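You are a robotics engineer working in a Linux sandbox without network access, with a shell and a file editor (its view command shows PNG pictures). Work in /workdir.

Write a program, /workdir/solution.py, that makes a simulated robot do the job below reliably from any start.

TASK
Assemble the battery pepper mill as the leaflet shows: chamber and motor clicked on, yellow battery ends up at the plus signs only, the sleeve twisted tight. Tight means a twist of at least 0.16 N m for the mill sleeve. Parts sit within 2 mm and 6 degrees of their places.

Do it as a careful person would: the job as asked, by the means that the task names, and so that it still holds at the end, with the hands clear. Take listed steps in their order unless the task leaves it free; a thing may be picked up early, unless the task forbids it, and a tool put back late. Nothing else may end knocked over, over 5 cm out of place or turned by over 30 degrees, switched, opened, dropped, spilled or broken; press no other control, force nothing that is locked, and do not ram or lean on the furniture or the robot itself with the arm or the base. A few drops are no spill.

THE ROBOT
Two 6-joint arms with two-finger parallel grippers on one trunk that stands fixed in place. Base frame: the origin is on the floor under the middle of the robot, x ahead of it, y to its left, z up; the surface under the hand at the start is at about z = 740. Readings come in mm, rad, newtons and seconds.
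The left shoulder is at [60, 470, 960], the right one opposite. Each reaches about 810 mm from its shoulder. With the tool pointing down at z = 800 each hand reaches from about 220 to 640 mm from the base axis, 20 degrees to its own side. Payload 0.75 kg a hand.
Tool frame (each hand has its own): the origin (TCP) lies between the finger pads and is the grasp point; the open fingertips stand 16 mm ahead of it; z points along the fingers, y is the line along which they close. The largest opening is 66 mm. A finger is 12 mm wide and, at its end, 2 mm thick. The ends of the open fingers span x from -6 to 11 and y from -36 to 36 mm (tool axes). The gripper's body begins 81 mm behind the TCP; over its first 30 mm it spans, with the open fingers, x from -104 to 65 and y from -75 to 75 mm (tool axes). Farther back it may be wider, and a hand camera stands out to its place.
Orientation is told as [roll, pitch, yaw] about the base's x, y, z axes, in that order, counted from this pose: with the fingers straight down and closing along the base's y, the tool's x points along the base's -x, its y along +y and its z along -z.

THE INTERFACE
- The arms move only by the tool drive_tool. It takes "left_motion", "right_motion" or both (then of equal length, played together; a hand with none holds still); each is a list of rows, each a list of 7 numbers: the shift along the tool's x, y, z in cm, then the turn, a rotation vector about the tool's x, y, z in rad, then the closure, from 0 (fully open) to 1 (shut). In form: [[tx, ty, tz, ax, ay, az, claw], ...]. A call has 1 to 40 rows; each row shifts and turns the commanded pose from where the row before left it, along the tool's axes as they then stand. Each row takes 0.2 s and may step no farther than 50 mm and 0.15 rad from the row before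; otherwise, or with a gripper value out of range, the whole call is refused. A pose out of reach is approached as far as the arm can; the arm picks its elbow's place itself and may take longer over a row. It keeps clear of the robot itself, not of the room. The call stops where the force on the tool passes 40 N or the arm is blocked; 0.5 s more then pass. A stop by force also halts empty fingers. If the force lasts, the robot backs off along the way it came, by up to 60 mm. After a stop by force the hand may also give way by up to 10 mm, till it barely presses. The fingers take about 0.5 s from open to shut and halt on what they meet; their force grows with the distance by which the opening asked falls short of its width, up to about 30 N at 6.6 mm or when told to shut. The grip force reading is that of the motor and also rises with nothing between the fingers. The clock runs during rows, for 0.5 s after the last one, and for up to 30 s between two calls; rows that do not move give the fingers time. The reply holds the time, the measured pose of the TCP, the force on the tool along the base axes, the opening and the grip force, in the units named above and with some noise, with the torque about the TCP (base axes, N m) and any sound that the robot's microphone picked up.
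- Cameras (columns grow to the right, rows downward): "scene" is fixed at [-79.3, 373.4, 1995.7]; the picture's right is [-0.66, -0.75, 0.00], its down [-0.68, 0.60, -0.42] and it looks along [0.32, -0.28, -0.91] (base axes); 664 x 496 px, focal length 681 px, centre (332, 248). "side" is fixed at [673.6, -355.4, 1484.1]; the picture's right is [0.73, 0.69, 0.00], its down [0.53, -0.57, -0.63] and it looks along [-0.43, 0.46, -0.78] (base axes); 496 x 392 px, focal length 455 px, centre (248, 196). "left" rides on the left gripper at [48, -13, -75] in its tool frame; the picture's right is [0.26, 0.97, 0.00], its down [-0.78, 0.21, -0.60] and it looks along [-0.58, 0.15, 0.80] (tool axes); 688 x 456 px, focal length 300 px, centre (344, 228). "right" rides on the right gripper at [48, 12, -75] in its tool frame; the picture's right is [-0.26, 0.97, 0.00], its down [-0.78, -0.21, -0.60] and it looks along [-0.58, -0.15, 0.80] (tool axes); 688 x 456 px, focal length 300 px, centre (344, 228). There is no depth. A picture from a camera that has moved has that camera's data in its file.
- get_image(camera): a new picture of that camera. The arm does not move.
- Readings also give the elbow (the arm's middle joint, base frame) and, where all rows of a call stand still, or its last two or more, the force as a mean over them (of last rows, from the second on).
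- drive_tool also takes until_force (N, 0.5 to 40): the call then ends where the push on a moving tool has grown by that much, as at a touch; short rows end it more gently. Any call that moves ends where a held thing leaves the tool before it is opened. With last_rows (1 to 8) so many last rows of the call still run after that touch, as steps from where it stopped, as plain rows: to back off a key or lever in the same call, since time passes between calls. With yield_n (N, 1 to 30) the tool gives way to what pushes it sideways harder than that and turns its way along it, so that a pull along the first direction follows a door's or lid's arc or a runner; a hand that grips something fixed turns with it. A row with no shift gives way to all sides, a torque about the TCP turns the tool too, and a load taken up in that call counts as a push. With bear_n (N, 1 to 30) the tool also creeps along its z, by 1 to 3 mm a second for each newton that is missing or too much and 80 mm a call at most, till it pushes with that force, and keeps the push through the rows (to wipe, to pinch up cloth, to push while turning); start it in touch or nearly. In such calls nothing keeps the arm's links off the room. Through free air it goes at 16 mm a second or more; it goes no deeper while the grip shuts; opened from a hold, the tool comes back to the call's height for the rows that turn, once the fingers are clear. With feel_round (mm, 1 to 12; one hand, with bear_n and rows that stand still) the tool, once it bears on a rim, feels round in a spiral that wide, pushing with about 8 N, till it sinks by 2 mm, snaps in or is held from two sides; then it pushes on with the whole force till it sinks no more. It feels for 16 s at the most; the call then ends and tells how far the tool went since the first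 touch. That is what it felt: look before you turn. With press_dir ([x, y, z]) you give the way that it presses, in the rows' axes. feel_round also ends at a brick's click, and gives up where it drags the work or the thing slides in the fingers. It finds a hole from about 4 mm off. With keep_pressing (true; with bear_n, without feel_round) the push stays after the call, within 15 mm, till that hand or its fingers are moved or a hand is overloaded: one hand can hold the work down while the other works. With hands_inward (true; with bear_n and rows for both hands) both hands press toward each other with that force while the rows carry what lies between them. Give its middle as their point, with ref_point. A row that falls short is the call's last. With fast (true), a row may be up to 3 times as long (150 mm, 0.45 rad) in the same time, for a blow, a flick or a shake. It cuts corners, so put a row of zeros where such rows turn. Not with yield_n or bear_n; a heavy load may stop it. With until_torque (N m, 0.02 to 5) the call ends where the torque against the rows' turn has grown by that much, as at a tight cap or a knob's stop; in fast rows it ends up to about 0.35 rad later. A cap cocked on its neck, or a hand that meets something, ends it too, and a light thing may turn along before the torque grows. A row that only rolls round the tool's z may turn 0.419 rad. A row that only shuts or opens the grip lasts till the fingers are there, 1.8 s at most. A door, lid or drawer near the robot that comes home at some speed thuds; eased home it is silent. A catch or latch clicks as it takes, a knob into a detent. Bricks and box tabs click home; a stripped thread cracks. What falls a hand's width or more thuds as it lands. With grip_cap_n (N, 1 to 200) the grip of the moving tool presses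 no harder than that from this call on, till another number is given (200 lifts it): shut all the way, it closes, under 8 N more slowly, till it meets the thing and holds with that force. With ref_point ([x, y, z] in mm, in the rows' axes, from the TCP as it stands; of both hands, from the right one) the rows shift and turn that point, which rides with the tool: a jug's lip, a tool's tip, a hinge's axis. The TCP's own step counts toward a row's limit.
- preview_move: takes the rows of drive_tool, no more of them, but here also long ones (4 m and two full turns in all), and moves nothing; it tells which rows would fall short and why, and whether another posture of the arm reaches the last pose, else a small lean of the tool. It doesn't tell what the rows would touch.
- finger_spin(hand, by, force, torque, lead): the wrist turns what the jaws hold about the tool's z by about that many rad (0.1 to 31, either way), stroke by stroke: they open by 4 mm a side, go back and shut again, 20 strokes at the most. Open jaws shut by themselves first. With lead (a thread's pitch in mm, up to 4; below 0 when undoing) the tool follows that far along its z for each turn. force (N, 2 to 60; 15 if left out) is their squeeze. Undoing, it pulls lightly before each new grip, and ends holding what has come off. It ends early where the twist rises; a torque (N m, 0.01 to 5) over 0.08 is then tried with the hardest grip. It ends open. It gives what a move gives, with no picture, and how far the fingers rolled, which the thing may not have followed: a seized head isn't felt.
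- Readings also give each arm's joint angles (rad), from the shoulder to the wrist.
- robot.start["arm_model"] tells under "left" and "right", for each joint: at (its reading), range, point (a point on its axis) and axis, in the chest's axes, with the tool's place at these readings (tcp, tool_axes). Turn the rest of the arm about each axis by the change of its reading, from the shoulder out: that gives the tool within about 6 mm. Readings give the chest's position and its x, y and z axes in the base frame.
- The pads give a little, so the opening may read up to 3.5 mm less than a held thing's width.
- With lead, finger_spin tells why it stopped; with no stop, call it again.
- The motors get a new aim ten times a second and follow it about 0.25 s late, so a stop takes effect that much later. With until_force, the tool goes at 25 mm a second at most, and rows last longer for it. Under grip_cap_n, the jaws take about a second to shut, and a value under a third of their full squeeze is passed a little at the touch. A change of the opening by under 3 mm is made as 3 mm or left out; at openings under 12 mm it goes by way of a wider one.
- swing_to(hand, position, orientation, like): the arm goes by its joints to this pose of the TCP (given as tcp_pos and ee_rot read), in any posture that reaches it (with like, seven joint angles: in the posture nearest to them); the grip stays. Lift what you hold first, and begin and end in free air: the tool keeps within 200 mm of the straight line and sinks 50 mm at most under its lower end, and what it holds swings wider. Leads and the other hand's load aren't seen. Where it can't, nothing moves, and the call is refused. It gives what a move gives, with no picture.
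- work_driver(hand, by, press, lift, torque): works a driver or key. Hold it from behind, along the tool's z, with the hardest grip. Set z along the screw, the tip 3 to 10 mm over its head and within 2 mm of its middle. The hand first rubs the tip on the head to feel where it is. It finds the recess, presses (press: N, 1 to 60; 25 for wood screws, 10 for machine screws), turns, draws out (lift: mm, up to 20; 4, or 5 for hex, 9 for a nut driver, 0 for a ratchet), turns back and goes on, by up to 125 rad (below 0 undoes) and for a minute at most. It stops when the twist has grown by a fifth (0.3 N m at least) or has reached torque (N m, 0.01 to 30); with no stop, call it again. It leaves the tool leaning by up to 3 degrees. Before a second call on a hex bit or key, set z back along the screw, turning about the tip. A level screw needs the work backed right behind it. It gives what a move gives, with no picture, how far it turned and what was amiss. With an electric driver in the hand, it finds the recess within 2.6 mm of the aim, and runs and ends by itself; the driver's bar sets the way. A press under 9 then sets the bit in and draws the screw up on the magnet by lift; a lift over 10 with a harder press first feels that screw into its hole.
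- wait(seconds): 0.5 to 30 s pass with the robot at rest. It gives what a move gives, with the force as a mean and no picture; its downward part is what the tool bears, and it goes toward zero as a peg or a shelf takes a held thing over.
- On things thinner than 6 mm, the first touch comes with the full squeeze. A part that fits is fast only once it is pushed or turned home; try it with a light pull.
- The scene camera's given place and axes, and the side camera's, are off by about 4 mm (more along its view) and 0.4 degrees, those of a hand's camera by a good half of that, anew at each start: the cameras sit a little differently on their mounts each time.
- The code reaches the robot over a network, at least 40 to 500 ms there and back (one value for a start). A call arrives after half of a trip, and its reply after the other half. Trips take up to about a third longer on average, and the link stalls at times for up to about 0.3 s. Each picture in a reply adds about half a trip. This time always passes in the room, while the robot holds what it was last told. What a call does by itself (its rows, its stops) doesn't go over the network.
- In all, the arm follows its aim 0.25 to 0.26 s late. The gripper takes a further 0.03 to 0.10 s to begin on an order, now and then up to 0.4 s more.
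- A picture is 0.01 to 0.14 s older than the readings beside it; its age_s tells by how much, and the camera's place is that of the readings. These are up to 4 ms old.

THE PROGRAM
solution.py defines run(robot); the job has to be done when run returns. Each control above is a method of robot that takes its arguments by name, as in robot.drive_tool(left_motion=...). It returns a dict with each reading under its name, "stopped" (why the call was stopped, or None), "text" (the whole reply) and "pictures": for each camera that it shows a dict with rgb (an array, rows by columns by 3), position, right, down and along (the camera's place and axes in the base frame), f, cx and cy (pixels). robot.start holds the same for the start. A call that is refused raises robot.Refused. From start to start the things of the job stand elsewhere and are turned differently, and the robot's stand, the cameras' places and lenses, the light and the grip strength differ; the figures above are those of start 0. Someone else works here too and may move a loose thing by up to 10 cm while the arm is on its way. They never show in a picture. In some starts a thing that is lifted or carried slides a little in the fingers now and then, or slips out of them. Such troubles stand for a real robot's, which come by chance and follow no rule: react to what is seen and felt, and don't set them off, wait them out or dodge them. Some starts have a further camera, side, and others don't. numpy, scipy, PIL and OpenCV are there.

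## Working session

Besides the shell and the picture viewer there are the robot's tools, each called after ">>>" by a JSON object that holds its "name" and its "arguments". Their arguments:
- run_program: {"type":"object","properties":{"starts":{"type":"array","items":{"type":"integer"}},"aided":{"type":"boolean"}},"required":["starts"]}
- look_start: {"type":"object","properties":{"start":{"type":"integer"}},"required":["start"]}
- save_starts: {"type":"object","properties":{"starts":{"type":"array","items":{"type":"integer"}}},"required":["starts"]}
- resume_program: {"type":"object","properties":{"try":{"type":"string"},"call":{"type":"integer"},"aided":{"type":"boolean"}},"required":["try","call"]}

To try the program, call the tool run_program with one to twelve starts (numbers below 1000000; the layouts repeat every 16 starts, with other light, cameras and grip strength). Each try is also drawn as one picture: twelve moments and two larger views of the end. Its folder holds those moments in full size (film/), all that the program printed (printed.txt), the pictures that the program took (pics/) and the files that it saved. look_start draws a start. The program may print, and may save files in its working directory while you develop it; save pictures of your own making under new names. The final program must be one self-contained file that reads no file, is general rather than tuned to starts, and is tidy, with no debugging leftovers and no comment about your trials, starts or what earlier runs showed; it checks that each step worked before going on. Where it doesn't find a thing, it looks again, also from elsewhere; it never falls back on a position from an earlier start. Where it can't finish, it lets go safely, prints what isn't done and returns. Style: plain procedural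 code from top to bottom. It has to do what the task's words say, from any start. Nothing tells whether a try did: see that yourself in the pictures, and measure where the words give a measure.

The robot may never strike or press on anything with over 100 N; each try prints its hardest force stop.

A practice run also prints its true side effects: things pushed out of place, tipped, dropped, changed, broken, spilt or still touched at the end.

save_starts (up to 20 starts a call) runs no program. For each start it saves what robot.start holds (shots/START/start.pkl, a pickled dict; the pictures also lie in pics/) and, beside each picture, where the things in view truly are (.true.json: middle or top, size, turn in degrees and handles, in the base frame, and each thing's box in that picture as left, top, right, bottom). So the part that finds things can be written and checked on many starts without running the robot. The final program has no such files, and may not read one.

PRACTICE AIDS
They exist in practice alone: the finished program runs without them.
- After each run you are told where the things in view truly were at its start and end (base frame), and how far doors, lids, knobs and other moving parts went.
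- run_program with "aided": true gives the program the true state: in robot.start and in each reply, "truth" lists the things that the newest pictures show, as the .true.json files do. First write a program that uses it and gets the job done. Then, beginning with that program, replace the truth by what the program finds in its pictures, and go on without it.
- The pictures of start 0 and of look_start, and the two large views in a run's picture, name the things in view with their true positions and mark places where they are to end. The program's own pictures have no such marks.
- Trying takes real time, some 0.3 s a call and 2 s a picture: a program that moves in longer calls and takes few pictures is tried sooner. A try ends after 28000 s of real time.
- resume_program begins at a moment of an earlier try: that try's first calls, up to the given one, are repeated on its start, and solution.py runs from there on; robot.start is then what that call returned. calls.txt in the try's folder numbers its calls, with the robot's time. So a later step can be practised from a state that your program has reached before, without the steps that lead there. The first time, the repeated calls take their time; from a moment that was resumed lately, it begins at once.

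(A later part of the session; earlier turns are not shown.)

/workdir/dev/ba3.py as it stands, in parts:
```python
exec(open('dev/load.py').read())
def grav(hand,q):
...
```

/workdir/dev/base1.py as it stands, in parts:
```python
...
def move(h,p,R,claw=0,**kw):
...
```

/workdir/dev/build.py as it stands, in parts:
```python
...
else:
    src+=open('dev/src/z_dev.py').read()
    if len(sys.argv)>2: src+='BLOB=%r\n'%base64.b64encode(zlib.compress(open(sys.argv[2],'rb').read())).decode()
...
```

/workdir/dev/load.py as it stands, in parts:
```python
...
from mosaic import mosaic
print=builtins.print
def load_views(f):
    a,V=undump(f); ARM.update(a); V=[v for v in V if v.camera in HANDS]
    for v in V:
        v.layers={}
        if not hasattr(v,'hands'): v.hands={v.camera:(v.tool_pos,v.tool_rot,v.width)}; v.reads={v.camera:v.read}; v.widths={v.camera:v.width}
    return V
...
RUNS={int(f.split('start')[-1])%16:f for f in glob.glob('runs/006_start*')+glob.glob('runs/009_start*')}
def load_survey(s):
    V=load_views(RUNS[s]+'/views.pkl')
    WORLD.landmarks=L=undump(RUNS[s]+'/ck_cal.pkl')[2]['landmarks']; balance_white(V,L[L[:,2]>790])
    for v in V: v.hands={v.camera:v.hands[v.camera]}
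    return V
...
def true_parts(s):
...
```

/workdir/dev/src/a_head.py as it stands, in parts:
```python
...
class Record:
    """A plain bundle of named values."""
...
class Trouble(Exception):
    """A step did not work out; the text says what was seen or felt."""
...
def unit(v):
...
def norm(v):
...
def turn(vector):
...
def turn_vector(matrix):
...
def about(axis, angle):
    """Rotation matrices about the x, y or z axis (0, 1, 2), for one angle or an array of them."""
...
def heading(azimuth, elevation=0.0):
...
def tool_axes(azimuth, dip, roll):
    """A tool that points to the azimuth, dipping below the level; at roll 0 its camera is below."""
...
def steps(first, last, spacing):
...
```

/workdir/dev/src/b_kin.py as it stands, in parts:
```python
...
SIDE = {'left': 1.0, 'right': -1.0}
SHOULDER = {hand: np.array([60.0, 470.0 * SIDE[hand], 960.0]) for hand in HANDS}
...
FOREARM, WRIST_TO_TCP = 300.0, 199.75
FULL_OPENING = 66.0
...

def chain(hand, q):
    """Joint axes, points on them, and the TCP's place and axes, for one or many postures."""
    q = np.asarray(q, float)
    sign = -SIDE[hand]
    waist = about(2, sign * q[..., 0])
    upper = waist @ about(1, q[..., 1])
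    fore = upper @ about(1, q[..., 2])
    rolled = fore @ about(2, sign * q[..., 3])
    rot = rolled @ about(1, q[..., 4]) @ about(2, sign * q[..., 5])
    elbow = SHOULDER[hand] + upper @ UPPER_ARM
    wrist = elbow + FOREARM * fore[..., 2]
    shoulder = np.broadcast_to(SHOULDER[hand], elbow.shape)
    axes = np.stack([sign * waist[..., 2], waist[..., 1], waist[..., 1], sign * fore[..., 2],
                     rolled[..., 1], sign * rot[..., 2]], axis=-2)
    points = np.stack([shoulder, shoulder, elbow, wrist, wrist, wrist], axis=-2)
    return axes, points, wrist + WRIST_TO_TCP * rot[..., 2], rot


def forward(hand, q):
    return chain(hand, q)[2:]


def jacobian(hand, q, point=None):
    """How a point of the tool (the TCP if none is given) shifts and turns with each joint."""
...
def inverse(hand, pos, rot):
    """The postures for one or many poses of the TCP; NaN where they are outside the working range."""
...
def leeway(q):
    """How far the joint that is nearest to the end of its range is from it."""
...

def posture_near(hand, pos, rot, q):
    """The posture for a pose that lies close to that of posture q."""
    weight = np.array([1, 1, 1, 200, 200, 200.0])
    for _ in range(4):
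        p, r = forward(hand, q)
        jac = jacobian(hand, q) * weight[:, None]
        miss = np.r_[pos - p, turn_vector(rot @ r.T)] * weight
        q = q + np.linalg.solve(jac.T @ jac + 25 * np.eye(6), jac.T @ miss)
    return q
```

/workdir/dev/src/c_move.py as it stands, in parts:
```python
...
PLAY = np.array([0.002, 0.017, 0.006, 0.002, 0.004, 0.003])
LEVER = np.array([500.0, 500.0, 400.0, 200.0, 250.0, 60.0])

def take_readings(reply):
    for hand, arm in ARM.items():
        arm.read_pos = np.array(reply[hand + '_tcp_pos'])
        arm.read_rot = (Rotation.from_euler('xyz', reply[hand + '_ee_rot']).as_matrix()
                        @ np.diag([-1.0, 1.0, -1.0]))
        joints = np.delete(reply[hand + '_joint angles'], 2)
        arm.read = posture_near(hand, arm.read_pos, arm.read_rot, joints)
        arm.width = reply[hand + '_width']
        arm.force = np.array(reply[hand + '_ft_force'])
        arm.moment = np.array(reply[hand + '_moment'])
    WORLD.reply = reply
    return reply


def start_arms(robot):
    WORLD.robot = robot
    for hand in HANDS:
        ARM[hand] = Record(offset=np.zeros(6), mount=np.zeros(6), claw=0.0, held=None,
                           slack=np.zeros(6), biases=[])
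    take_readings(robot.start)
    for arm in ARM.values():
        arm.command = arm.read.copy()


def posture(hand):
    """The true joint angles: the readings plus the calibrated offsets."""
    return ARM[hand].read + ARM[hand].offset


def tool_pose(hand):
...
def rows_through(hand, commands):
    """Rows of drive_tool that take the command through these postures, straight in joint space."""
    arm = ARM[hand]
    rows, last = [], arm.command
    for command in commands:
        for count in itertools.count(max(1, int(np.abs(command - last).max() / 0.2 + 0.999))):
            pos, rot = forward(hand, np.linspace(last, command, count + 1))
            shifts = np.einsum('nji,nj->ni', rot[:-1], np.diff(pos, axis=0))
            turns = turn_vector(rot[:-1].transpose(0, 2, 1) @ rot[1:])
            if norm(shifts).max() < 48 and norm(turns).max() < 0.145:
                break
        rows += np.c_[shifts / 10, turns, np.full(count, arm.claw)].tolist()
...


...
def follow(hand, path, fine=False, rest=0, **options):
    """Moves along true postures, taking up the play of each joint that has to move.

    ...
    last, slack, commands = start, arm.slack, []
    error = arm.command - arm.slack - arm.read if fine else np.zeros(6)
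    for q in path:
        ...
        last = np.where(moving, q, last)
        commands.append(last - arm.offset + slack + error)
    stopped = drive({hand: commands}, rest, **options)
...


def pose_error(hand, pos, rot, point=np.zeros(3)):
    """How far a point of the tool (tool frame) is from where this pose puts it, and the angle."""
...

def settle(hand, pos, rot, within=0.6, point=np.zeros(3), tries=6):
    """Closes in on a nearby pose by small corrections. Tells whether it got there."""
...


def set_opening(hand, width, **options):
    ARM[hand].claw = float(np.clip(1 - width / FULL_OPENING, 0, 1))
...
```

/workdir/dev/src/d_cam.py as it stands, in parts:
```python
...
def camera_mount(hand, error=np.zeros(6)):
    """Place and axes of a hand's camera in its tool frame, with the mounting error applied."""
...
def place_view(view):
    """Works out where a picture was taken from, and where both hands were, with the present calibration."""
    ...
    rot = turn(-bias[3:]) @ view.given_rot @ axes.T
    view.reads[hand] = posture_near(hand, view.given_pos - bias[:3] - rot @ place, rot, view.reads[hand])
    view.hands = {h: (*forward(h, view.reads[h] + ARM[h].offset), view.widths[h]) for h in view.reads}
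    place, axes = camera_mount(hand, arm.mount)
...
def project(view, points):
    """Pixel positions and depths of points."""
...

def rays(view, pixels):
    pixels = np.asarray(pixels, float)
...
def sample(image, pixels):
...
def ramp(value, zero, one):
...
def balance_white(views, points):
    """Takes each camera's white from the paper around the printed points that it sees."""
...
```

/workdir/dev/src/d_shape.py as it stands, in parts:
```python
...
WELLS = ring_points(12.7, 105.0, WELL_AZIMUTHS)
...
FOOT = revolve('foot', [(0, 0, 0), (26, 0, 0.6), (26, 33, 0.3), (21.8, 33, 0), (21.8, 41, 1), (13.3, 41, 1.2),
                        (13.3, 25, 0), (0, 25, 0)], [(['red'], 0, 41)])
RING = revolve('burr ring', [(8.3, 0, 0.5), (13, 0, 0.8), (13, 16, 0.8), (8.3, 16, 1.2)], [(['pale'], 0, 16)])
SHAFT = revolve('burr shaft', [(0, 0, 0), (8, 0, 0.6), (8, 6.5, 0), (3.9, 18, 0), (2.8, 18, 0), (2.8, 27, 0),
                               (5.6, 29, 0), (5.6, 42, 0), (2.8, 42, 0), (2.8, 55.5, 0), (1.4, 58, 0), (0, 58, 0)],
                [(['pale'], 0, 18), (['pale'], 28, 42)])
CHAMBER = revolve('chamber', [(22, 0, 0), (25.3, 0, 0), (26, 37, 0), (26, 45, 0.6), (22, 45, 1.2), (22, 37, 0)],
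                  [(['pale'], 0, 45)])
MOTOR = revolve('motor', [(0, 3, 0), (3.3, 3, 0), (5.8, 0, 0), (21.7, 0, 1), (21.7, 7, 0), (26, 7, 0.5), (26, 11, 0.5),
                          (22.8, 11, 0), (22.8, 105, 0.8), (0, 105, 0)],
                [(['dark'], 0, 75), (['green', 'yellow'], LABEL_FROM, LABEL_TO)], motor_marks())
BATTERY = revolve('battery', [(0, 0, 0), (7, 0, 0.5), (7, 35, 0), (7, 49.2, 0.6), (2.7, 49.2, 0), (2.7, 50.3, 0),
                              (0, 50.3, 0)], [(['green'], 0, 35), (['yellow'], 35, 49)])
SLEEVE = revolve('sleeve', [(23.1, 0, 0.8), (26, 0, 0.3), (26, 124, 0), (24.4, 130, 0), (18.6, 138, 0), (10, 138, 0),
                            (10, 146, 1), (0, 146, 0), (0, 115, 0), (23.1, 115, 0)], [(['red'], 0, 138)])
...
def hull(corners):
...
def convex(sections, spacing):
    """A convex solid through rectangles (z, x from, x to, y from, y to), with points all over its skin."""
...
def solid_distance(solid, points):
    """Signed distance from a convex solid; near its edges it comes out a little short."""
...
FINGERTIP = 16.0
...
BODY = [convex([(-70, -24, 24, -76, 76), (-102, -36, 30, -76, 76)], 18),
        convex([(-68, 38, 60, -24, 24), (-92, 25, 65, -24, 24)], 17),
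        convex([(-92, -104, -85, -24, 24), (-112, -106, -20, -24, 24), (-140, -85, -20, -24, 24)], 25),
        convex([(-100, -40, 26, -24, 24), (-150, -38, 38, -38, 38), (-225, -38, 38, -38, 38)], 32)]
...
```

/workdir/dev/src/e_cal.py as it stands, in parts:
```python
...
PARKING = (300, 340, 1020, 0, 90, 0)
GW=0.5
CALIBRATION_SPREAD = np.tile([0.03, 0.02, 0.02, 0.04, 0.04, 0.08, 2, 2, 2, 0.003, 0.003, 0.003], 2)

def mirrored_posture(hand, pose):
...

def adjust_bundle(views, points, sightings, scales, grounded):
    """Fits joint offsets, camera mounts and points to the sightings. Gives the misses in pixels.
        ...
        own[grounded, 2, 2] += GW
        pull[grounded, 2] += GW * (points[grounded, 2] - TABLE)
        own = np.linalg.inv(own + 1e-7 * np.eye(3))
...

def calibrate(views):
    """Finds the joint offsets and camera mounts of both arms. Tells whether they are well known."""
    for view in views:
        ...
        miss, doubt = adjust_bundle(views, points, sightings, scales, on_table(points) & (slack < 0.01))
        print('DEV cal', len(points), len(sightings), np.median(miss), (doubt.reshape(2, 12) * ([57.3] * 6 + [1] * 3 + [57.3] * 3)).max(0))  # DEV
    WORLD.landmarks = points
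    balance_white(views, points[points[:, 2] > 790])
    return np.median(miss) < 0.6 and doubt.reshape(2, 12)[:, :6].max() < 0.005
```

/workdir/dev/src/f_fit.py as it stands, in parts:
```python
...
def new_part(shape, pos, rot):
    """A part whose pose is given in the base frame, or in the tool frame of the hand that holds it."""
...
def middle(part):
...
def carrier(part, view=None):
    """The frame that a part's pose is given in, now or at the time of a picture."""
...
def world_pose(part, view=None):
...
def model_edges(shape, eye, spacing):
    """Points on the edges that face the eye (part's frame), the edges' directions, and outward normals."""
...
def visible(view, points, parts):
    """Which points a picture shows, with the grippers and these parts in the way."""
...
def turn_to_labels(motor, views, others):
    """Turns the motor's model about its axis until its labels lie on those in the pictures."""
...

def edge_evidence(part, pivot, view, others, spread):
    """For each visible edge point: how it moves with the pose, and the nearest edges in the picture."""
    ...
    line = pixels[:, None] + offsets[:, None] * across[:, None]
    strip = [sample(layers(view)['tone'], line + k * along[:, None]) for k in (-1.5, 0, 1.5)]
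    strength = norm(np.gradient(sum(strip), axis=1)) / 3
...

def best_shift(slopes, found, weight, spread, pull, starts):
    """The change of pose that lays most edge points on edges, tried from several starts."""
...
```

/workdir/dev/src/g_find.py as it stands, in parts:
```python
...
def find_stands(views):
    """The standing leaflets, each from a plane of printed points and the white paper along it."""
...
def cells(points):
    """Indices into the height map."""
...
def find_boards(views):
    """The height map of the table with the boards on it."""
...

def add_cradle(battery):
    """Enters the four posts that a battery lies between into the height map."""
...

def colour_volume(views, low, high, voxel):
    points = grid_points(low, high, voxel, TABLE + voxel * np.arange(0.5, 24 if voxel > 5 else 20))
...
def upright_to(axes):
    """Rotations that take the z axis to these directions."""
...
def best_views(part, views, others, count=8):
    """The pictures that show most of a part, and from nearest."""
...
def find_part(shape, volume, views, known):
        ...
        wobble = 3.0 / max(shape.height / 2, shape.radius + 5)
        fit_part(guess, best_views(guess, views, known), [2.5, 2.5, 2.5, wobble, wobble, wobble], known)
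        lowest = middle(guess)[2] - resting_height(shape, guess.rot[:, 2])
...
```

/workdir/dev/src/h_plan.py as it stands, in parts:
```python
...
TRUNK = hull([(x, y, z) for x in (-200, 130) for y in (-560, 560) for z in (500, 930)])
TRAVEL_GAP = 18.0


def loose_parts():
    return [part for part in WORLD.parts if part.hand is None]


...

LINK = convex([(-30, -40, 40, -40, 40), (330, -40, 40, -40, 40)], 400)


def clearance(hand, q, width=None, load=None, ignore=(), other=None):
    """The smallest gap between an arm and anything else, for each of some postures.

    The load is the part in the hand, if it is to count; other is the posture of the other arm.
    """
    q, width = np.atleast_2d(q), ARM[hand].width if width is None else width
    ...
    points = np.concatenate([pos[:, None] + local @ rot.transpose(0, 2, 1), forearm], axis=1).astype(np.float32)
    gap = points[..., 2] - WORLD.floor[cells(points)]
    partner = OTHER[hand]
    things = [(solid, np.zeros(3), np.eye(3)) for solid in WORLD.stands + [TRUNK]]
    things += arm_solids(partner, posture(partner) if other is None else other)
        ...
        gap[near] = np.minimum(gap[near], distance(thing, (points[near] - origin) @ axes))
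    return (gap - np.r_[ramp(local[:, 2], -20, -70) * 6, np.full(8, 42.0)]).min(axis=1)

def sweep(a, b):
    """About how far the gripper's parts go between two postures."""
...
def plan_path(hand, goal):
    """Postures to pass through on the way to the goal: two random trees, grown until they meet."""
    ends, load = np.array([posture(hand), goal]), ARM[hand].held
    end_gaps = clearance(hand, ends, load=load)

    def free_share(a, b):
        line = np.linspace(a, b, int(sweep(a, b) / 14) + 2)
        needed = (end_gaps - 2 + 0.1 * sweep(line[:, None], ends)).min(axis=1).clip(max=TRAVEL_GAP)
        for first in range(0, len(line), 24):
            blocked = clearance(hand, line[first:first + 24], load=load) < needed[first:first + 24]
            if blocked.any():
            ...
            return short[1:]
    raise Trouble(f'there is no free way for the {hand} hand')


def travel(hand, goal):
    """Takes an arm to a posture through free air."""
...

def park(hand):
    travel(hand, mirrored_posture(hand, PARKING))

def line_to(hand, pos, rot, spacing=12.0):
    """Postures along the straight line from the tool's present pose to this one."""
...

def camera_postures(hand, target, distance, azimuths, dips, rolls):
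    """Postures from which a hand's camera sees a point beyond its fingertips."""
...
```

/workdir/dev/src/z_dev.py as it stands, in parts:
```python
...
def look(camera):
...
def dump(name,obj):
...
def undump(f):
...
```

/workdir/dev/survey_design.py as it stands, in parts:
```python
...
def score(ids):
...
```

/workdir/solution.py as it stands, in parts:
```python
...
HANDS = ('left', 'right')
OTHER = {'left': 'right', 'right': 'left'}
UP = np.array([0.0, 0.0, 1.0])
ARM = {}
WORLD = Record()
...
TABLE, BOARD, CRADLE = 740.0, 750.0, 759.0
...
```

```bash
cd /workdir; python3 - <<'E'
f='dev/src/b_kin.py'; s=open(f).read()
s=s.replace('''def chain(hand, q):
    """Joint axes, points on them, and the TCP's place and axes, for one or many postures."""
    q = np.asarray(q, float)
    sign = -SIDE[hand]
    waist = about(2, sign * q[..., 0])
''','''def base_pose(hand, ideal=False):
    """The place and axes of an arm's base: as calibrated, or as the robot's own readings assume."""
    return (SHOULDER[hand], np.eye(3)) if ideal else (SHOULDER[hand] + ARM[hand].base[:3], ARM[hand].lean)


def chain(hand, q, ideal=False):
    """Joint axes, points on them, and the TCP's place and axes, for one or many postures."""
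    q, sign, (origin, lean) = np.asarray(q, float), -SIDE[hand], base_pose(hand, ideal)
    waist = lean @ about(2, sign * q[..., 0])
''').replace("elbow = SHOULDER[hand] + upper","elbow = origin + upper").replace("np.broadcast_to(SHOULDER[hand], elbow.shape)","np.broadcast_to(origin, elbow.shape)")
s=s.replace('''def forward(hand, q):
    return chain(hand, q)[2:]''','''def forward(hand, q, ideal=False):
    return chain(hand, q, ideal)[2:]''')
s=s.replace('''    sign = -SIDE[hand]
    wrist = pos - WRIST_TO_TCP * rot[..., 2] - SHOULDER[hand]
''','''    sign, (origin, tilt) = -SIDE[hand], base_pose(hand)
    wrist, rot = (pos - WRIST_TO_TCP * rot[..., 2] - origin) @ tilt, tilt.T @ rot
''').replace("def posture_near(hand, pos, rot, q):","def posture_near(hand, pos, rot, q, ideal=False):").replace("p, r = forward(hand, q)\n","p, r = forward(hand, q, ideal)\n")
s=s.replace("ARM[hand].lean","ARM[hand].tilt").replace("(origin, lean) =","(origin, tilt) =").replace("waist = lean @","waist = tilt @")
s=s.rstrip()+'''


def harmonics(q):
    return np.array([np.ones(6), np.sin(q), np.cos(q)])


def joint_error(hand, q):
    """By how much the true joint angles exceed the readings, near this posture."""
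    return (ARM[hand].offset * harmonics(q)).sum(axis=0)


def set_calibration(hand, values):
    arm = ARM[hand]
    arm.calibration, arm.offset = values, values[:18].reshape(3, 6)
    arm.base, arm.tilt, arm.mount = values[18:24], turn(values[21:24]), values[24:]


'''
open(f,'w').write(s)
f='dev/src/c_move.py'; s=open(f).read()
s=s.replace("arm.read_rot, joints)","arm.read_rot, joints, ideal=True)")
s=s.replace("""        ARM[hand] = Record(offset=np.zeros(6), mount=np.zeros(6), claw=0.0, held=None,
                           slack=np.zeros(6), biases=[])
""","""        ARM[hand] = Record(claw=0.0, held=None, slack=np.zeros(6), biases=[])
        set_calibration(hand, np.zeros(30))
""")
s=s.replace('''    """The true joint angles: the readings plus the calibrated offsets."""
    return ARM[hand].read + ARM[hand].offset''','''    """The true joint angles."""
    return ARM[hand].read + joint_error(hand, ARM[hand].read)''')
s=s.replace("np.linspace(last, command, count + 1))","np.linspace(last, command, count + 1), ideal=True)")
s=s.replace("last - arm.offset + slack","last - joint_error(hand, last) + slack")
s=s.replace("error = arm.command - arm.slack - arm.read if fine else np.zeros(6)","error = arm.command - arm.slack - start + joint_error(hand, start) if fine else np.zeros(6)")
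open(f,'w').write(s)
f='dev/src/d_cam.py'; s=open(f).read()
s=s.replace("rot, view.reads[hand])\n","rot, view.reads[hand], True)\n")
s=s.replace("view.hands = {h: (*forward(h, view.reads[h] + ARM[h].offset), view.widths[h]) for h in view.reads}","view.hands = {h: (*forward(h, q + joint_error(h, q)), view.widths[h]) for h, q in view.reads.items()}")
open(f,'w').write(s)
f='dev/src/e_cal.py'; s=open(f).read()
s=s.replace("GW=0.5\n","").replace("+= GW * (points","+= 0.5 * (points").replace("+= GW","+= 0.5")
s=s.replace("CALIBRATION_SPREAD = np.tile([0.03, 0.02, 0.02, 0.04, 0.04, 0.08, 2, 2, 2, 0.003, 0.003, 0.003], 2)",
"""# How far each arm may be off: joint zeros, their change with the angle, the base, the camera's mount.
CALIBRATION_SPREAD = np.tile([0.03, 0.02, 0.02, 0.04, 0.04, 0.08] + [0.002] * 12
                             + [1, 1, 1, 0.005, 0.005, 0.0001] + [2, 2, 2, 0.003, 0.003, 0.003], 2)""")
a=s.index("def adjust_bundle"); b=s.index("def calibrate")
s=s[:a]+'''def camera_motion(view):
    """How a picture's camera shifts and turns with each of its arm's calibration values."""
    hand, q = view.camera, view.reads[view.camera]
    by_joint, by_base = jacobian(hand, q + joint_error(hand, q), view.pos), np.eye(6)
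    by_base[:3, 3:] = np.cross(np.eye(3), view.pos - SHOULDER[hand]).T
    return np.hstack([by_joint * h for h in harmonics(q)] + [by_base, np.kron(np.eye(2), view.hands[hand][1])])


def adjust_bundle(views, points, sightings, scales, grounded):
    """Fits the calibration and the points to the sightings; grounded points are drawn to the table's top.

    Gives the misses in pixels, and how unsure the cameras' places stay.
    """
    seen_by, which, count = sightings[:, 0].astype(int), sightings[:, 1].astype(int), len(points)
    for scale in scales:
        miss = np.zeros((len(which), 2))
        by_point, by_arm = np.zeros((len(which), 2, 3)), np.zeros((len(which), 2, 2, 30))
        for i, view in enumerate(views):
            rows = seen_by == i
            pixels, depth = project(view, points[which[rows]])
            miss[rows], by_point[rows] = pixels - sightings[rows, 2:], pixel_slopes(view, pixels, depth)
            by_turn = np.cross(by_point[rows], (points[which[rows]] - view.pos)[:, None, :])
            by_arm[rows, :, HANDS.index(view.camera)] = np.dstack([-by_point[rows], by_turn]) @ camera_motion(view)
        root = 2 / np.sqrt(1 + (norm(miss)[:, None] / scale) ** 2) / max(2 * scale, 1.0)
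        by_point, by_arm = by_point * root[..., None], by_arm.reshape(-1, 2, 60) * root[..., None]
        own, mixed, pull = np.zeros((count, 3, 3)), np.zeros((count, 60, 3)), np.zeros((count, 3))
        np.add.at(own, which, by_point.transpose(0, 2, 1) @ by_point)
        np.add.at(mixed, which, by_arm.transpose(0, 2, 1) @ by_point)
        np.add.at(pull, which, np.einsum('nki,nk->ni', by_point, root * miss))
        own[grounded, 2, 2] += 1
        pull[grounded, 2] += points[grounded, 2] - TABLE
        own, by_arm = np.linalg.inv(own + 1e-7 * np.eye(3)), by_arm.reshape(-1, 60)
        values, shared = np.concatenate([ARM[hand].calibration for hand in HANDS]), np.hstack(mixed @ own)
        normal = by_arm.T @ by_arm + np.diag(CALIBRATION_SPREAD ** -2.0) - shared @ np.hstack(mixed).T
        step = np.linalg.solve(normal, shared @ pull.ravel() - by_arm.T @ (root * miss).ravel()
                               - values / CALIBRATION_SPREAD ** 2)
        points -= np.einsum('nij,nj->ni', own, pull + step @ mixed)
        for hand, value in zip(HANDS, (values + step).reshape(2, 30)):
            set_calibration(hand, value)
        for view in views:
            place_view(view)
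    return norm(miss), np.sqrt(np.diag(np.linalg.inv(normal))).reshape(2, 30)[:, 24:27].max()


'''+s[b:]
s=s.replace("(doubt.reshape(2, 12) * ([57.3] * 6 + [1] * 3 + [57.3] * 3)).max(0))","doubt, ARM['left'].mount[:3], ARM['right'].mount[:3])").replace("doubt.reshape(2, 12)[:, :6].max() < 0.005","doubt < 1.0")
s=s.replace('"""Finds the joint offsets and camera mounts of both arms. Tells whether they are well known."""','"""Calibrates both arms and their cameras from what their pictures share. Tells whether it worked."""')
open(f,'w').write(s)
f='dev/src/d_cam.py'; s=open(f).read()
s=s.replace('''def rays(view''','''def pixel_slopes(view, pixels, depth):
    """How the pixel positions of some points change as the points move."""
    slopes = np.dstack([np.broadcast_to(view.f * np.eye(2), (len(depth), 2, 2)), view.centre - pixels])
    return slopes / np.maximum(depth, 20)[:, None, None] @ view.rot.T


def rays(view''')
open(f,'w').write(s)

f='dev/src/f_fit.py'; s=open(f).read()
a=s.index("def edge_evidence")
s=s[:a]+'''def edge_evidence(part, pivot, view, drift, others, spread):
    """For each visible edge point: how it moves with the pose and with the picture, and the edges near it.

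    The drift is the number of pixels by which the whole picture is taken to be shifted.
    """
    pos, rot = world_pose(part, view)
    origin, frame = carrier(part, view)
    pixel_size = max(norm(origin + frame @ middle(part) - view.pos), 60) / view.f
    points, ways, normals = (a @ rot.T for a in model_edges(part.shape, (view.pos - pos) @ rot, 4 * pixel_size))
    keep = visible(view, pos + points + 0.6 * normals, others)
    if keep.sum() < 6:
        return None
    points, ways = pos + points[keep], ways[keep]
    pixels, depth = project(view, points)
    by_point = pixel_slopes(view, pixels, depth)
    along = unit(np.einsum('nij,nj->ni', by_point, ways))
    across = along[:, ::-1] * [1, -1]
    by_shift = np.einsum('ni,nij->nj', across, by_point)
    slopes = np.c_[by_shift @ frame, np.cross(points - origin - frame @ pivot, by_shift) @ frame, across]
    reach = int(np.clip(2 * np.percentile(norm(slopes * spread), 80) + 3, 4, 30))
    offsets = np.arange(-reach, reach + 1.0)
    line = (pixels + drift)[:, None] + offsets[:, None] * across[:, None]
'''+s[s.index("    strip = [sample(layers"):s.index("def best_shift")]+'''def best_shift(slopes, found, weight, pull, starts):
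    """The change that lays most edge points on edges, in units of its spread, tried from several starts."""
    slopes, found, weight = (a.astype(np.float32) for a in (slopes, found, weight))
    shift = np.random.default_rng(0).normal(size=(starts, len(pull))).astype(np.float32)
    shift[0] = 0
    for width in (3.0, 2.5, 2.0, 1.6, 1.3, 1.0, 0.8, 0.7) if starts > 1 else (1.0, 0.8, 0.7, 0.7):
        match = weight / (1 + ((found - (shift @ slopes.T)[:, :, None]) / (2 * width)) ** 2) ** 3
        kept = np.argsort(-match.max(axis=2).mean(axis=1))[:max(1, len(shift) * 3 // 4)]
        share = match[kept] / (match[kept].sum(axis=2, keepdims=True) + 0.3) / (10 * width ** 2)
        normal = (slopes.T * share.sum(axis=2)[:, None]) @ slopes + np.eye(len(pull))
        shift = np.linalg.solve(normal, ((share * found).sum(axis=2) @ slopes + pull)[..., None])[..., 0]
        shift = shift.astype(np.float32)
    return shift[0], np.linalg.inv(normal[0])


def fit_groups(groups, views, others=(), slop=0.4, starts=30):
    """Moves rigid groups of parts to where their edges lie in the pictures, and scores each part from 0 to 1.

    A group is a list of parts with its spread, which tells how far it may be off: shifts, and turns
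    about its first part's middle, in its carrier's axes. All pictures but the last may themselves
    be off by the slop. Gives the covariance of the groups' poses.
    """
    parts, first = [part for group, _ in groups for part in group], 6 * len(groups)
    others = parts + [other for other in others if other not in parts]
    slops = [slop * view.f / max(norm(world_pose(parts[0], view)[0] - view.pos), 80) for view in views[:-1]]
    spreads = np.concatenate([spread for _, spread in groups] + [np.repeat(slops + [1e-3], 2)])
    total = np.zeros(len(spreads))
    for stage in range(3):
        evidence = []
        for (g, (group, _)), (v, view) in itertools.product(enumerate(groups), enumerate(views)):
            columns = np.r_[6 * g:6 * g + 6, first + 2 * v:first + 2 * v + 2]
            for part in group:
                part.score, part.support = 0.0, 0
                seen = edge_evidence(part, middle(group[0]), view, total[columns[6:]], others,
                                     spreads[columns] * (stage == 0))
                if seen:
                    evidence.append((np.full(len(seen[0]), parts.index(part)),
                                     seen[0] @ np.diag(spreads)[columns], *seen[1:]))
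        if not evidence:
            return np.diag(spreads[:first] ** 2)
        owner, slopes, found, weight = (np.concatenate(e) for e in zip(*evidence))
        some = slice(None, None, len(slopes) // 700 + 1 if stage == 0 else 1)
        shift, doubt = best_shift(slopes[some], found[some], weight[some], -total / spreads, 1 if stage else starts)
        total += shift * spreads
        for (group, _), change in zip(groups, (shift * spreads)[:first].reshape(-1, 6)):
            centre, rot = middle(group[0]), turn(change[3:])
            for part in group:
                part.pos, part.rot = centre + change[:3] + rot @ (part.pos - centre), rot @ part.rot
    match = (weight / (1 + ((found - (slopes @ shift)[:, None]) / 1.6) ** 2) ** 2).max(axis=1)
    for i, part in enumerate(parts):
        part.support = (owner == i).sum()
        part.score = match[owner == i].sum() / (part.support + 10)
    print('DEV fit', [(p.shape.name, round(float(p.score), 2), int(p.support)) for p in parts], (total[:first].reshape(-1, 6) * [1, 1, 1, 57.3, 57.3, 57.3]).round(1).tolist(), total[first:-2].round(1)) if LOUD else 0  # DEV
    return (doubt * np.outer(spreads, spreads))[:first, :first]


def fit_part(part, views, shift, swing, others=(), **options):
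    """Fits one part that may be off by about this shift and swing in any direction. Gives its score."""
    if part.shape is MOTOR:
        turn_to_labels(part, views, [other for other in others if other is not part])
    fit_groups([([part], np.r_[np.ones(3) * shift, np.ones(3) * swing])], views, others, **options)
    return part.score


'''
open(f,'w').write(s)
f='dev/src/g_find.py'; s=open(f).read()
s=s.replace("[2.5, 2.5, 2.5, wobble, wobble, wobble], known)","2.5, wobble, known)"); open(f,'w').write(s)
f='dev/src/z_dev.py'; s=open(f).read(); s+="LOUD=True\n"; open(f,'w').write(s)
s=open('dev/load.py').read()
s=s.replace("print=builtins.print\n","print=builtins.print; LOUD=False\n").replace("ARM.update(a); V=","ARM.update(a); [set_calibration(h,np.r_[x.offset,np.zeros(18),x.mount]) for h,x in a.items() if not hasattr(x,'base')]; V=")
open('dev/load.py','w').write(s)
E
cat > dev/recal.py <<'E'
exec(open('dev/load.py').read())
import copy
for s in map(int,sys.argv[1:]):
    V=load_survey(s); t=time.time(); L=[]
    for h in HANDS: set_calibration(h,np.zeros(30))
    print=lambda *a: L.append(a); ok=calibrate(V); print=builtins.print; t=time.time()-t
    n=undump(RUNS[s]+'/ck_cal.pkl')[0]; w=undump(RUNS[s]+'/ck_cal.pkl')[2]; w['landmarks']=WORLD.landmarks
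    dump('dev/cal/%d'%s,(n,ARM,w))
    print(s,ok,round(t),*[np.round(x,2) for x in L[-1][1:]],flush=True)
E
mkdir -p dev/cal; export OMP_NUM_THREADS=1; python3 dev/recal.py 0 1 2 3 4 5 6 7 > /tmp/a.txt & python3 dev/recal.py 8 9 10 11 12 13 14 15 > /tmp/b.txt; wait; cat /tmp/a.txt /tmp/b.txt
```

```text
0 True 20 795 3221 0.3 0.23 [-2.38 -1.52  0.96] [-3.8  -1.18  0.41]
1 True 14 853 3498 0.28 0.27 [ 4.68 -1.77 -3.53] [-0.39  0.96 -1.13]
2 True 17 813 3151 0.3 0.25 [0.34 1.18 3.16] [-0.61  1.    4.24]
3 True 19 613 2548 0.3 0.31 [0.81 1.67 1.08] [ 0.83  1.38 -2.47]
4 True 18 860 3516 0.31 0.3 [ 1.92  2.15 -0.28] [ 1.12 -1.51 -1.13]
5 True 15 947 3818 0.3 0.26 [ 0.19 -0.98 -5.07] [-5.36 -2.73  6.5 ]
6 True 15 905 3728 0.29 0.23 [-0.98  0.48  0.42] [ 0.94  1.67 -2.61]
7 True 18 739 3075 0.38 0.26 [ 0.17 -1.43  2.86] [ 3.33 -0.92 -5.  ]
8 True 18 548 2205 0.32 0.29 [-2.48  0.78  3.65] [-1.63 -1.29  1.36]
9 True 19 704 2896 0.34 0.29 [ 1.24 -0.91 -0.23] [ 1.84  0.88 -0.53]
10 True 14 831 3541 0.34 0.25 [-1.46 -1.3   2.64] [-1.25 -2.4   2.97]
11 True 13 698 2878 0.28 0.26 [-4.2   1.07  1.63] [ 1.42  0.52 -4.67]
12 True 14 800 3198 0.31 0.24 [-1.32 -1.31 -0.4 ] [-0.5  -1.58  2.79]
13 True 13 824 3371 0.3 0.24 [0.47 0.7  0.6 ] [1.91 3.   0.74]
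14 True 20 748 3066 0.36 0.28 [-0.25  0.97  0.36] [2.96 0.5  0.79]
15 True 19 740 2957 0.29 0.26 [ 2.98 -0.98 -1.89] [-1.24  1.41  0.18]
```

```bash
cd /workdir; sed -i 's/\[2, 2, 2, 0.003, 0.003, 0.003\], 2)/[3, 2, 3, 0.003, 0.003, 0.003], 2)/' dev/src/e_cal.py
python3 - <<'E'
f='dev/src/h_plan.py'; s=open(f).read()
s=s[:s.index("def camera_postures")]
s=s.replace('''TRAVEL_GAP = 18.0


def loose_parts():
    return [part for part in WORLD.parts if part.hand is None]
''','''LINK = convex([(-30, -40, 40, -40, 40), (330, -40, 40, -40, 40)], 400)
TRAVEL_GAP = 20.0
''').replace('''

LINK = convex([(-30, -40, 40, -40, 40), (330, -40, 40, -40, 40)], 400)


def clearance''','''

def clearance''')
s=s.replace('''def clearance(hand, q, width=None, load=None, ignore=(), other=None):
    """The smallest gap between an arm and anything else, for each of some postures.

    The load is the part in the hand, if it is to count; other is the posture of the other arm.
    """''','''def clearance(hand, q, width=None, load=None, ignore=(), other=None, aloft=False):
    """The smallest gap between an arm and anything else, for each of some postures.

    The load is the part in the hand, if it is to count; other is the posture of the other arm.
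    Aloft, the gap to the table counts for less, so that ways lead high over whatever lies there.
    """''')
s=s.replace("    gap = points[..., 2] - WORLD.floor[cells(points)]\n","""    padding = np.r_[ramp(local[:, 2], -20, -70) * 6, np.full(8, 42.0)]
    gap = (points[..., 2] - WORLD.floor[cells(points)] - padding) * (0.3 if aloft else 1) + padding
""").replace("return (gap - np.r_[ramp(local[:, 2], -20, -70) * 6, np.full(8, 42.0)]).min(axis=1)","return (gap - padding).min(axis=1)")
s=s.replace("WORLD.stands + [TRUNK]","WORLD.stands + WORLD.posts + [TRUNK]")
s=s.replace("clearance(hand, ends, load=load)","clearance(hand, ends, load=load, aloft=True)")
s=s.replace("blocked = clearance(hand, line[first:first + 24], load=load) < needed[first:first + 24]","blocked = clearance(hand, line[first:first + 24], load=load, aloft=True) < needed[first:first + 24]")
s=s.replace("end_gaps - 2 + 0.1 * sweep","end_gaps - 1.5 + 0.06 * sweep")
s=s.replace("def park(hand):\n    travel(hand, mirrored_posture(hand, PARKING))","""def parked(hand):
    return mirrored_posture(hand, PARKING)


def park(hand):
    if sweep(posture(hand), parked(hand)) > 40:
        travel(hand, parked(hand))""")
s+='''def shift_hand(hand, shift):
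    """A straight move that keeps the tool's orientation."""
    pos, rot = tool_pose(hand)
    stopped = follow(hand, line_to(hand, pos + shift, rot), fine=True)
    if stopped:
        raise Trouble(f'the {hand} hand was stopped: {stopped}')


def glide(hand, pos, rot, point, way):
    """Advances a point of the tool along a line to its place in this pose, in short, corrected steps.

    Tells how far short of it the tool has stayed; that is little unless something blocks it.
    """
    goal, lag = pos + rot @ point, 0.0
    for _ in range(80):
        miss = pose_error(hand, pos, rot, point)[0]
        left = miss @ way
        aside = miss - left * way
        print('DEV glide', round(left, 1), aside.round(1), round(lag, 1), ARM[hand].force, (ARM[hand].slack / PLAY).round(1)) if LOUD > 1 else 0  # DEV
        if left < 0.4 or lag > 4.5:
            break
        step = min(left, np.clip(left / 4, 2.0, 8.0))
        aim = goal - (left - step) * way - 0.3 * aside
        if follow(hand, [posture_near(hand, aim - rot @ point, rot, posture(hand))], fine=True):
            break
        gained = left - pose_error(hand, pos, rot, point)[0] @ way
        lag = lag + step - gained if gained < 0.4 * step else 0.0
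    return pose_error(hand, pos, rot, point)[0] @ way


'''
open(f,'w').write(s)
f='dev/src/g_find.py'; s=open(f).read()
a=s.index("def add_cradle"); b=s.index("def colour_volume")
s=s[:a]+'''def cradle(battery):
    """The four posts that a battery lies between."""
    along, across = battery.rot[:, 2], np.cross(UP, battery.rot[:, 2])
    return [hull([middle(battery) + a * i * along + b * j * across + c * UP
                  for a in (13, 18.5) for b in (7.5, 13) for c in (-9, 2)]) for i in (1, -1) for j in (1, -1)]


'''+s[b:]
open(f,'w').write(s)
f='dev/src/c_move.py'; s=open(f).read()
a=s.index("def settle"); b=s.index("def set_opening")
s=s[:a]+s[b:]
s=s.replace("LEVER = np","STIFFNESS = np.array([150.0, 200.0, 330.0, 50.0, 90.0, 40.0]) * 1000\nLEVER = np")
open(f,'w').write(s)
E
cat > dev/src/i_look.py <<'E'
# ---------------------------------------------------------------- looking closely

def camera_postures(hand, target, distances):
    """Postures from which a hand's camera sees a point beyond its fingertips."""
    distance, *angles = np.reshape(np.meshgrid(distances, np.arange(0, 360, 20), (0, 15, 30, 50, 70, 90),
                                               (0, 180, 90, -90)), (4, -1))
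    rot, (place, axes) = tool_axes(*np.radians(angles)), camera_mount(hand)
    aim = place + distance[:, None] * (axes @ unit(np.array([0, -0.3, 1])))
    q = inverse(hand, target - np.einsum('nij,nj->ni', rot, aim), rot)
    return q[leeway(q) > 0.08]


def planned_view(hand, q):
    """Where a picture in this posture would be taken from."""
    (pos, rot), (place, axes), partner = forward(hand, q), camera_mount(hand, ARM[hand].mount), OTHER[hand]
    hands = {hand: (pos, rot, ARM[hand].width), partner: (*tool_pose(partner), ARM[partner].width)}
    return Record(camera=hand, pos=pos + rot @ place, rot=rot @ axes, hands=hands, f=300.0,
                  centre=np.array([344, 228]), rgb=np.empty((456, 688, 0)))


def information(eyes, target):
    """How well pictures from these places fix a point, in each direction."""
    sight = eyes - target
    across = np.eye(3) - 0.95 * unit(sight)[..., :, None] * unit(sight)[..., None, :]
    return across * (150 / norm(sight)[..., None, None]) ** 1.5


def look_at(hand, points, views=(), ignore=(), distance=130.0, others=(None,), steepest=1.0):
    """A picture of some points, from where it adds most to the views at hand; None if there is no such place.

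    The parts to ignore hide nothing. The arm stays clear of the other one in each of the other postures.
    """
    target, parts = points.mean(axis=0), [part for part in WORLD.parts if part not in ignore]
    if ARM[hand].width < FULL_OPENING - 3 and not ARM[hand].held:
        set_opening(hand, FULL_OPENING)
    known = 0.03 * np.eye(3) + sum(information(view.pos, target) * visible(view, points, parts).mean()
                                   for view in views)
    q = camera_postures(hand, target, distance * np.array([1, 1.3, 1.7, 2.3]))
    pos, rot = forward(hand, q)
    eyes = pos + rot @ camera_mount(hand)[0]
    gains = information(eyes, target)
    costs = sweep(q, posture(hand)) / 2500 + 6 * (unit(eyes - target)[:, 2] - steepest).clip(min=0)
    hopes, choices = np.log(np.linalg.det(known + gains)) - costs, []
    for i in np.argsort(-hopes):
        if len(choices) > 2 and hopes[i] < max(choices)[0]:
            break
        if all(clearance(hand, q[i], load=ARM[hand].held, other=other)[0] > 22 for other in others):
            share = visible(planned_view(hand, q[i]), points, parts).mean()
            if share > 0.3:
                choices.append((np.log(np.linalg.det(known + share ** 2 * gains[i])) - costs[i], i))
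    for _, i in sorted(choices, reverse=True)[:3]:
        path = plan_path(hand, q[i])
        if path:
            take_path(hand, path)
            return steady_look(hand)
    return None


def steady_look(hand):
    take_readings(WORLD.robot.wait(seconds=0.5))
    return look(hand)


def skin_points(part):
    pos, rot = world_pose(part)
    return pos + part.shape.skin[::len(part.shape.skin) // 30 + 1] @ rot.T


def inspect(hand, part, count, views=()):
    """Takes more close pictures of a part."""
    views = list(views)
    for _ in range(count):
        view = look_at(hand, skin_points(part), views, [part], 110 + 0.5 * part.shape.height, steepest=0.9)
        views += [view] if view else []
    return views


E
python3 - <<'E'
f='/workdir/dev/src/h_plan.py'; s=open(f).read()
s=s.replace("    raise Trouble(f'there is no free way for the {hand} hand')\n","    return None\n")
s=s.replace("two random trees, grown until they meet.\"\"\"","two random trees, grown until they meet, or None.\"\"\"")
a=s.index("def travel"); b=s.index("def parked")
s=s[:a]+'''def take_path(hand, path):
    for via in path:
        stopped = follow(hand, [via])
        if stopped:
            raise Trouble(f'the {hand} hand was stopped on its way: {stopped}')
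    print('DEV arrived', hand, len(path), (tool_pose(hand)[0] - forward(hand, path[-1])[0]).round(1), np.degrees(norm(turn_vector(tool_pose(hand)[1] @ forward(hand, path[-1])[1].T))).round(1), (1000 * (posture(hand) - path[-1])).round(), path[-1], ARM[hand].slack / PLAY) if LOUD > 1 else 0  # DEV


def travel(hand, goal):
    """Takes an arm to a posture through free air."""
    path = plan_path(hand, goal)
    if not path:
        raise Trouble(f'there is no free way for the {hand} hand')
    take_path(hand, path)


'''+s[b:]
open(f,'w').write(s)
E
cat > dev/src/j_grip.py <<'E'
# ---------------------------------------------------------------- choosing a grip

# For each part: the heights at which it may be held, how far ahead of the TCP its axis then lies, its width.
GRIPS = {FOOT: ((20,), 5, 52), RING: ((13,), 11.5, 26), SHAFT: ((35.5,), 11, 11), CHAMBER: ((35,), 5, 52),
         MOTOR: ((62, 80), 4, 45.6), BATTERY: ((25, 28), 11.8, 14), SLEEVE: ((85, 105), 4, 52)}
AZIMUTHS = np.radians(np.arange(0, 360, 10))


def opening_for(shape):
    return min(GRIPS[shape][2] + 16, FULL_OPENING)


def grips(shape):
    """The ways to hold a part, each as the part's pose in the tool frame.

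    The lean is 0 where the fingers come from over the part's top, along its axis.
    """
    heights, reach, _ = GRIPS[shape]
    result = []
    for lean, roll, height in itertools.product(np.radians(np.arange(0, 181, 15)), (0, np.pi), heights):
        rot = tool_axes(0.0, np.pi / 2 - lean, roll)
        grip = new_part(shape, [0, 0, reach] - height * rot[2], rot.T)
        skin = grip.pos + shape.skin @ grip.rot.T
        grip.lean, grip.depth = lean, FINGERTIP - skin[np.abs(skin[:, 0]) < 20, 2].min()
        if min(solid_distance(solid, skin).min() for solid in BODY) > 8 and (lean > 0 or roll == 0):
            result.append(grip)
    return result


def tool_poses(grip, pos, rot, azimuths):
    """Poses of the tool that go with a grip and the part's pose, turned about the part's axis."""
    axes = rot @ about(2, azimuths) @ grip.rot.T
    return pos - axes @ grip.pos, axes


def ease(hand, pos, rot, shifts):
    """How comfortably (up to 1) the arm takes tool poses and these shifts from them, and the postures."""
    q = np.array([inverse(hand, pos + shift, rot) for shift in [0] + shifts])
    comfort = np.minimum(ramp(leeway(q), 0.03, 0.3), ramp(q[..., 2], 0.45, 1.0)).min(axis=0)
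    return np.where(np.abs(q - q[0]).max(axis=(0, 2)) < 0.9, comfort, 0), q


def pick_options(hand, part, grip):
    """For each azimuth: how good it is to pick a part up with this grip (0: not at all), and the postures."""
    pos, rot = tool_poses(grip, part.pos, part.rot, AZIMUTHS)
    value, q = ease(hand, pos, rot, [-(grip.depth + 24) * rot[..., 2], 40 * UP])
    value *= ramp(-rot[:, 2, 2], 0, 0.5) * (1 - ramp(np.abs(rot[:, 2, 1]), 0.1, 0.7))
    good, width, other = value > 0, opening_for(part.shape), parked(OTHER[hand])
    if good.any():
        gaps = [clearance(hand, p[good], width, ignore=[part], other=other) for p in (q[0], (q[0] + q[1]) / 2, q[1])]
        value[good] *= np.sqrt(np.minimum.reduce([ramp(gaps[0], 1, 8), ramp(gaps[1], 3, 10), ramp(gaps[2], 8, 18)]))
    return value, q


def place_options(hand, part, grip, seat):
    """For each azimuth: how good it is to bring a part to a seat with this grip, and the postures."""
    pos, rot = tool_poses(grip, seat.pos + seat.release * UP, seat.rot, AZIMUTHS)
    value, q = ease(hand, pos, rot, [(seat.hover - seat.release) * UP, -(grip.depth + 20) * rot[..., 2]])
    good, width, other = value > 0, GRIPS[part.shape][2] + 5, parked(OTHER[hand])
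    if good.any():
        gaps = [clearance(hand, p[good], width, ignore=[part], other=other) for p in q]
        value[good] *= np.sqrt(np.minimum.reduce([ramp(gaps[0], 0.5, 6), ramp(gaps[1], 8, 18), ramp(gaps[2], 5, 15)]))
    return value, q


def best_grip(part, seat, hands=HANDS):
    """The best way to take a part to its seat in one go: (value, hand, grip)."""
    best = (0.0, None, None)
    for hand, grip in itertools.product(hands, grips(part.shape)):
        value = pick_options(hand, part, grip)[0].max() * (1 - 0.1 * grip.lean)
        if value > best[0]:
            value *= place_options(hand, part, grip, seat)[0].max()
            best = max(best, (value, hand, grip), key=lambda choice: choice[0])
    return best


# ---------------------------------------------------------------- the mill

# For each part: the height of its lower end over the foot's, and the heights over that at which it first
# has to be in line, at which it meets its opening, and to which it has to come while it is held.
SEATS = {RING: (25, 16, 16, 11), SHAFT: (25, 16, 16, 0), CHAMBER: (33, 50, 8, 0), MOTOR: (71, 12, 7, 0),
         BATTERY: (146, 52, 30, 20), SLEEVE: (82, 116, 94, 0)}


def seat_for(shape, well=0, foot=None):
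    """Where a part belongs on the mill."""
    foot = foot or WORLD.mill[0]
    height, clear, entry, release = SEATS[shape]
    pos = foot.pos + height * foot.rot[:, 2]
    if shape is BATTERY:
        motor = next((part for part in WORLD.mill if part.shape is MOTOR), foot)
        pos = pos + motor.rot @ (WELLS[well] * [1, 1, 0])
    rot = foot.rot @ about(0, np.pi * (well > 1))
    pos = pos + (well > 1) * shape.height * foot.rot[:, 2]
    return Record(pos=pos, rot=rot, hover=clear + 25, entry=entry, release=release, well=well)


E
cat > /tmp/t.py <<'E'
exec(open('dev/load.py').read())
for s in range(16):
    V=load_survey(s); find_stands(V); find_boards(V); TP=true_parts(s)
    for p in TP:
        if p.t['tilt']:
            o=[]
            for az in ([0,1] if p.t['tilt']>60 else range(6)):
                ax=heading(np.radians(p.t['yaw']+90)+az*(np.pi if p.t['tilt']>60 else np.pi/3),np.radians(90-p.t['tilt'])); q=new_part(p.shape,p.true-ax*p.shape.height/2,upright_to(ax))
                fit_part(q,best_views(p,V,[]),3,.06 if p.t['tilt']>60 else .2); o.append(q)
            q=max(o,key=lambda q:q.score*q.support); p.pos,p.rot,p.score=q.pos,q.rot,q.score
        else: fit_part(p,best_views(p,V,[]),3,.01)
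    dump('dev/cal/w%d'%s,(TP,WORLD.floor,WORLD.stands))
    print(s,' | '.join('%s %s %s %.2f'%(p.shape.name[-4:],middle(p).round().astype(int),p.rot[:,2].round(1) if p.t['tilt'] else '',p.score) for p in TP if p.shape is not BATTERY or p is [b for b in TP if b.shape is BATTERY][0]),flush=True)
E
python3 - <<'E'
s=open('/workdir/dev/load.py').read()
s=s.replace("""    WORLD.landmarks=L=undump(RUNS[s]+'/ck_cal.pkl')[2]['landmarks']; balance_white(V,L[L[:,2]>790])
""","""    n,a,w=undump('dev/cal/%d.pkl'%s); ARM.update(a); vars(WORLD).update(w); [place_view(v) for v in V]
""")
open('/workdir/dev/load.py','w').write(s)
E
python3 /tmp/t.py
```

```text
0 foot [369 134 761]  0.68 | ring [423 334 758]  0.69 | haft [438  99 770]  0.43 | tery [303  -4 757] [ 1.  -0.1  0. ] 0.51 | mber [392 265 773]  0.65 | otor [267 163 764] [-0.9  0.5 -0. ] 0.56 | eeve [430 -88 776] [-0.4  0.9  0. ] 0.02
1 foot [470 132 761]  0.72 | ring [580  97 748]  0.62 | haft [588 234 770]  0.37 | tery [403  23 757] [ 1.  -0.1  0. ] 0.50 | mber [524 425 772]  0.65 | otor [505 244 763] [ 0.9 -0.3 -0. ] 0.45 | eeve [488  -7 776] [0.6 0.8 0. ] 0.61
2 foot [397  43 761]  0.73 | ring [452 393 748]  0.71 | haft [360 171 780]  0.41 | tery [358 -64 756] [ 1.  -0.1  0. ] 0.45 | mber [464 206 773]  0.65 | otor [348 227 775] [-0.7 -0.7 -0.1] 0.02 | eeve [ 467 -198  774] [ 1.  -0.2 -0. ] 0.61
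3 foot [475 202 760]  0.72 | ring [585  97 747]  0.68 | haft [315 271 770]  0.49 | tery [407  17 756] [1. 0. 0.] 0.48 | mber [514 308 772]  0.69 | otor [602 431 762] [ 1.  -0.1 -0.1] 0.05 | eeve [569 -41 775] [ 1.   0.1 -0.1] 0.05
4 foot [507 112 761]  0.70 | ring [548 343 758]  0.64 | haft [603 185 770]  0.42 | tery [454 -37 757] [1. 0. 0.] 0.40 | mber [493 397 773]  0.60 | otor [361 400 770] [-0.4 -0.9 -0.1] 0.03 | eeve [596 -70 775] [-0.5  0.9 -0. ] 0.02
5 foot [496  47 761]  0.65 | ring [498 120 748]  0.59 | haft [543 138 770]  0.34 | tery [404 -83 756] [ 1.  -0.1  0. ] 0.47 | mber [562 259 770] [ 0.3 -0.   0.9] 0.56 | otor [366 405 764] [-1.  -0.2 -0. ] 0.33 | eeve [ 527 -158  775] [ 0.6 -0.8  0. ] 0.55
6 foot [372  83 761]  0.69 | ring [452 448 754] [0.1 0.6 0.8] 0.66 | haft [496 187 770]  0.40 | tery [309 -32 757] [1. 0. 0.] 0.49 | mber [421 329 772]  0.59 | otor [369 208 773] [-1.   0.2 -0.2] 0.03 | eeve [ 451 -127  773] [0. 1. 0.] 0.02
7 foot [429  -6 761]  0.71 | ring [304 100 752] [-0.4 -0.1  0.9] 0.71 | haft [490 -33 770]  0.40 | tery [ 359 -172  757] [ 1.  -0.1  0. ] 0.55 | mber [525 142 770] [0.3 0.1 0.9] 0.56 | otor [344 288 763] [-0.9 -0.4 -0. ] 0.40 | eeve [ 502 -249  773] [-0.4 -0.9  0. ] 0.52
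8 foot [408  74 761]  0.73 | ring [403 250 758]  0.64 | haft [262 199 769]  0.37 | tery [355 -29 757] [ 1.  -0.1  0. ] 0.46 | mber [522 232 767] [ 0.2 -0.1  1. ] 0.72 | otor [512 328 772] [-0.9  0.4 -0.1] 0.02 | eeve [ 491 -125  776] [-0.6 -0.8  0. ] 0.03
9 foot [503  25 761]  0.66 | ring [329  78 748]  0.64 | haft [399 -14 770]  0.44 | tery [ 405 -132  757] [1. 0. 0.] 0.56 | mber [493 157 773]  0.60 | otor [322 212 770] [ 0.2 -1.  -0.2] 0.04 | eeve [ 584 -182  765] [0.1 1.  0. ] 0.57
10 foot [387 167 760]  0.71 | ring [294 149 748]  0.28 | haft [301 226 770]  0.20 | tery [356  35 757] [ 0.9 -0.5  0. ] 0.39 | mber [322 311 772]  0.37 | otor [375 435 771] [-0.7 -0.7  0. ] 0.58 | eeve [395 -54 776] [ 0.2 -1.   0. ] 0.02
11 foot [448 130 761]  0.68 | ring [295 114 747]  0.67 | haft [370 183 770]  0.45 | tery [361 -37 757] [ 1.  -0.1  0. ] 0.41 | mber [450 304 773]  0.64 | otor [474 430 772] [-0.5  0.9 -0. ] 0.45 | eeve [ 502 -156  775] [-0.3 -0.9 -0. ] 0.03
12 foot [407  28 761]  0.72 | ring [386 399 748]  0.77 | haft [273 332 747] [-1.   0.2 -0. ] 0.34 | tery [354 -87 756] [ 1. -0.  0.] 0.54 | mber [407 184 773]  0.64 | otor [480   6 763] [-0.5 -0.9 -0. ] 0.52 | eeve [ 511 -114  775] [-0.6 -0.8  0. ] 0.52
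13 foot [481  74 761]  0.71 | ring [420 368 754] [0.  0.5 0.8] 0.75 | haft [330 216 770]  0.37 | tery [420 -82 757] [ 1.  -0.2  0. ] 0.41 | mber [525 203 773]  0.67 | otor [318 125 764] [-0.7 -0.7 -0. ] 0.53 | eeve [ 529 -139  776] [-0.8 -0.5  0. ] 0.04
14 foot [408  85 761]  0.70 | ring [538 297 749]  0.67 | haft [498  67 770]  0.41 | tery [372 -77 756] [ 1.  -0.2  0. ] 0.49 | mber [467 302 773]  0.66 | otor [329  89 764] [ 0.5 -0.9 -0. ] 0.53 | eeve [ 440 -206  775] [ 0.8 -0.6 -0. ] 0.01
15 foot [488 141 760]  0.70 | ring [346 365 752] [-0.5  0.1  0.9] 0.79 | haft [321  96 769]  0.38 | tery [426  50 757] [ 1.  -0.1  0. ] 0.50 | mber [537 275 771]  0.69 | otor [329 239 764] [-0.9  0.4 -0. ] 0.58 | eeve [522 -24 822]  0.50
```

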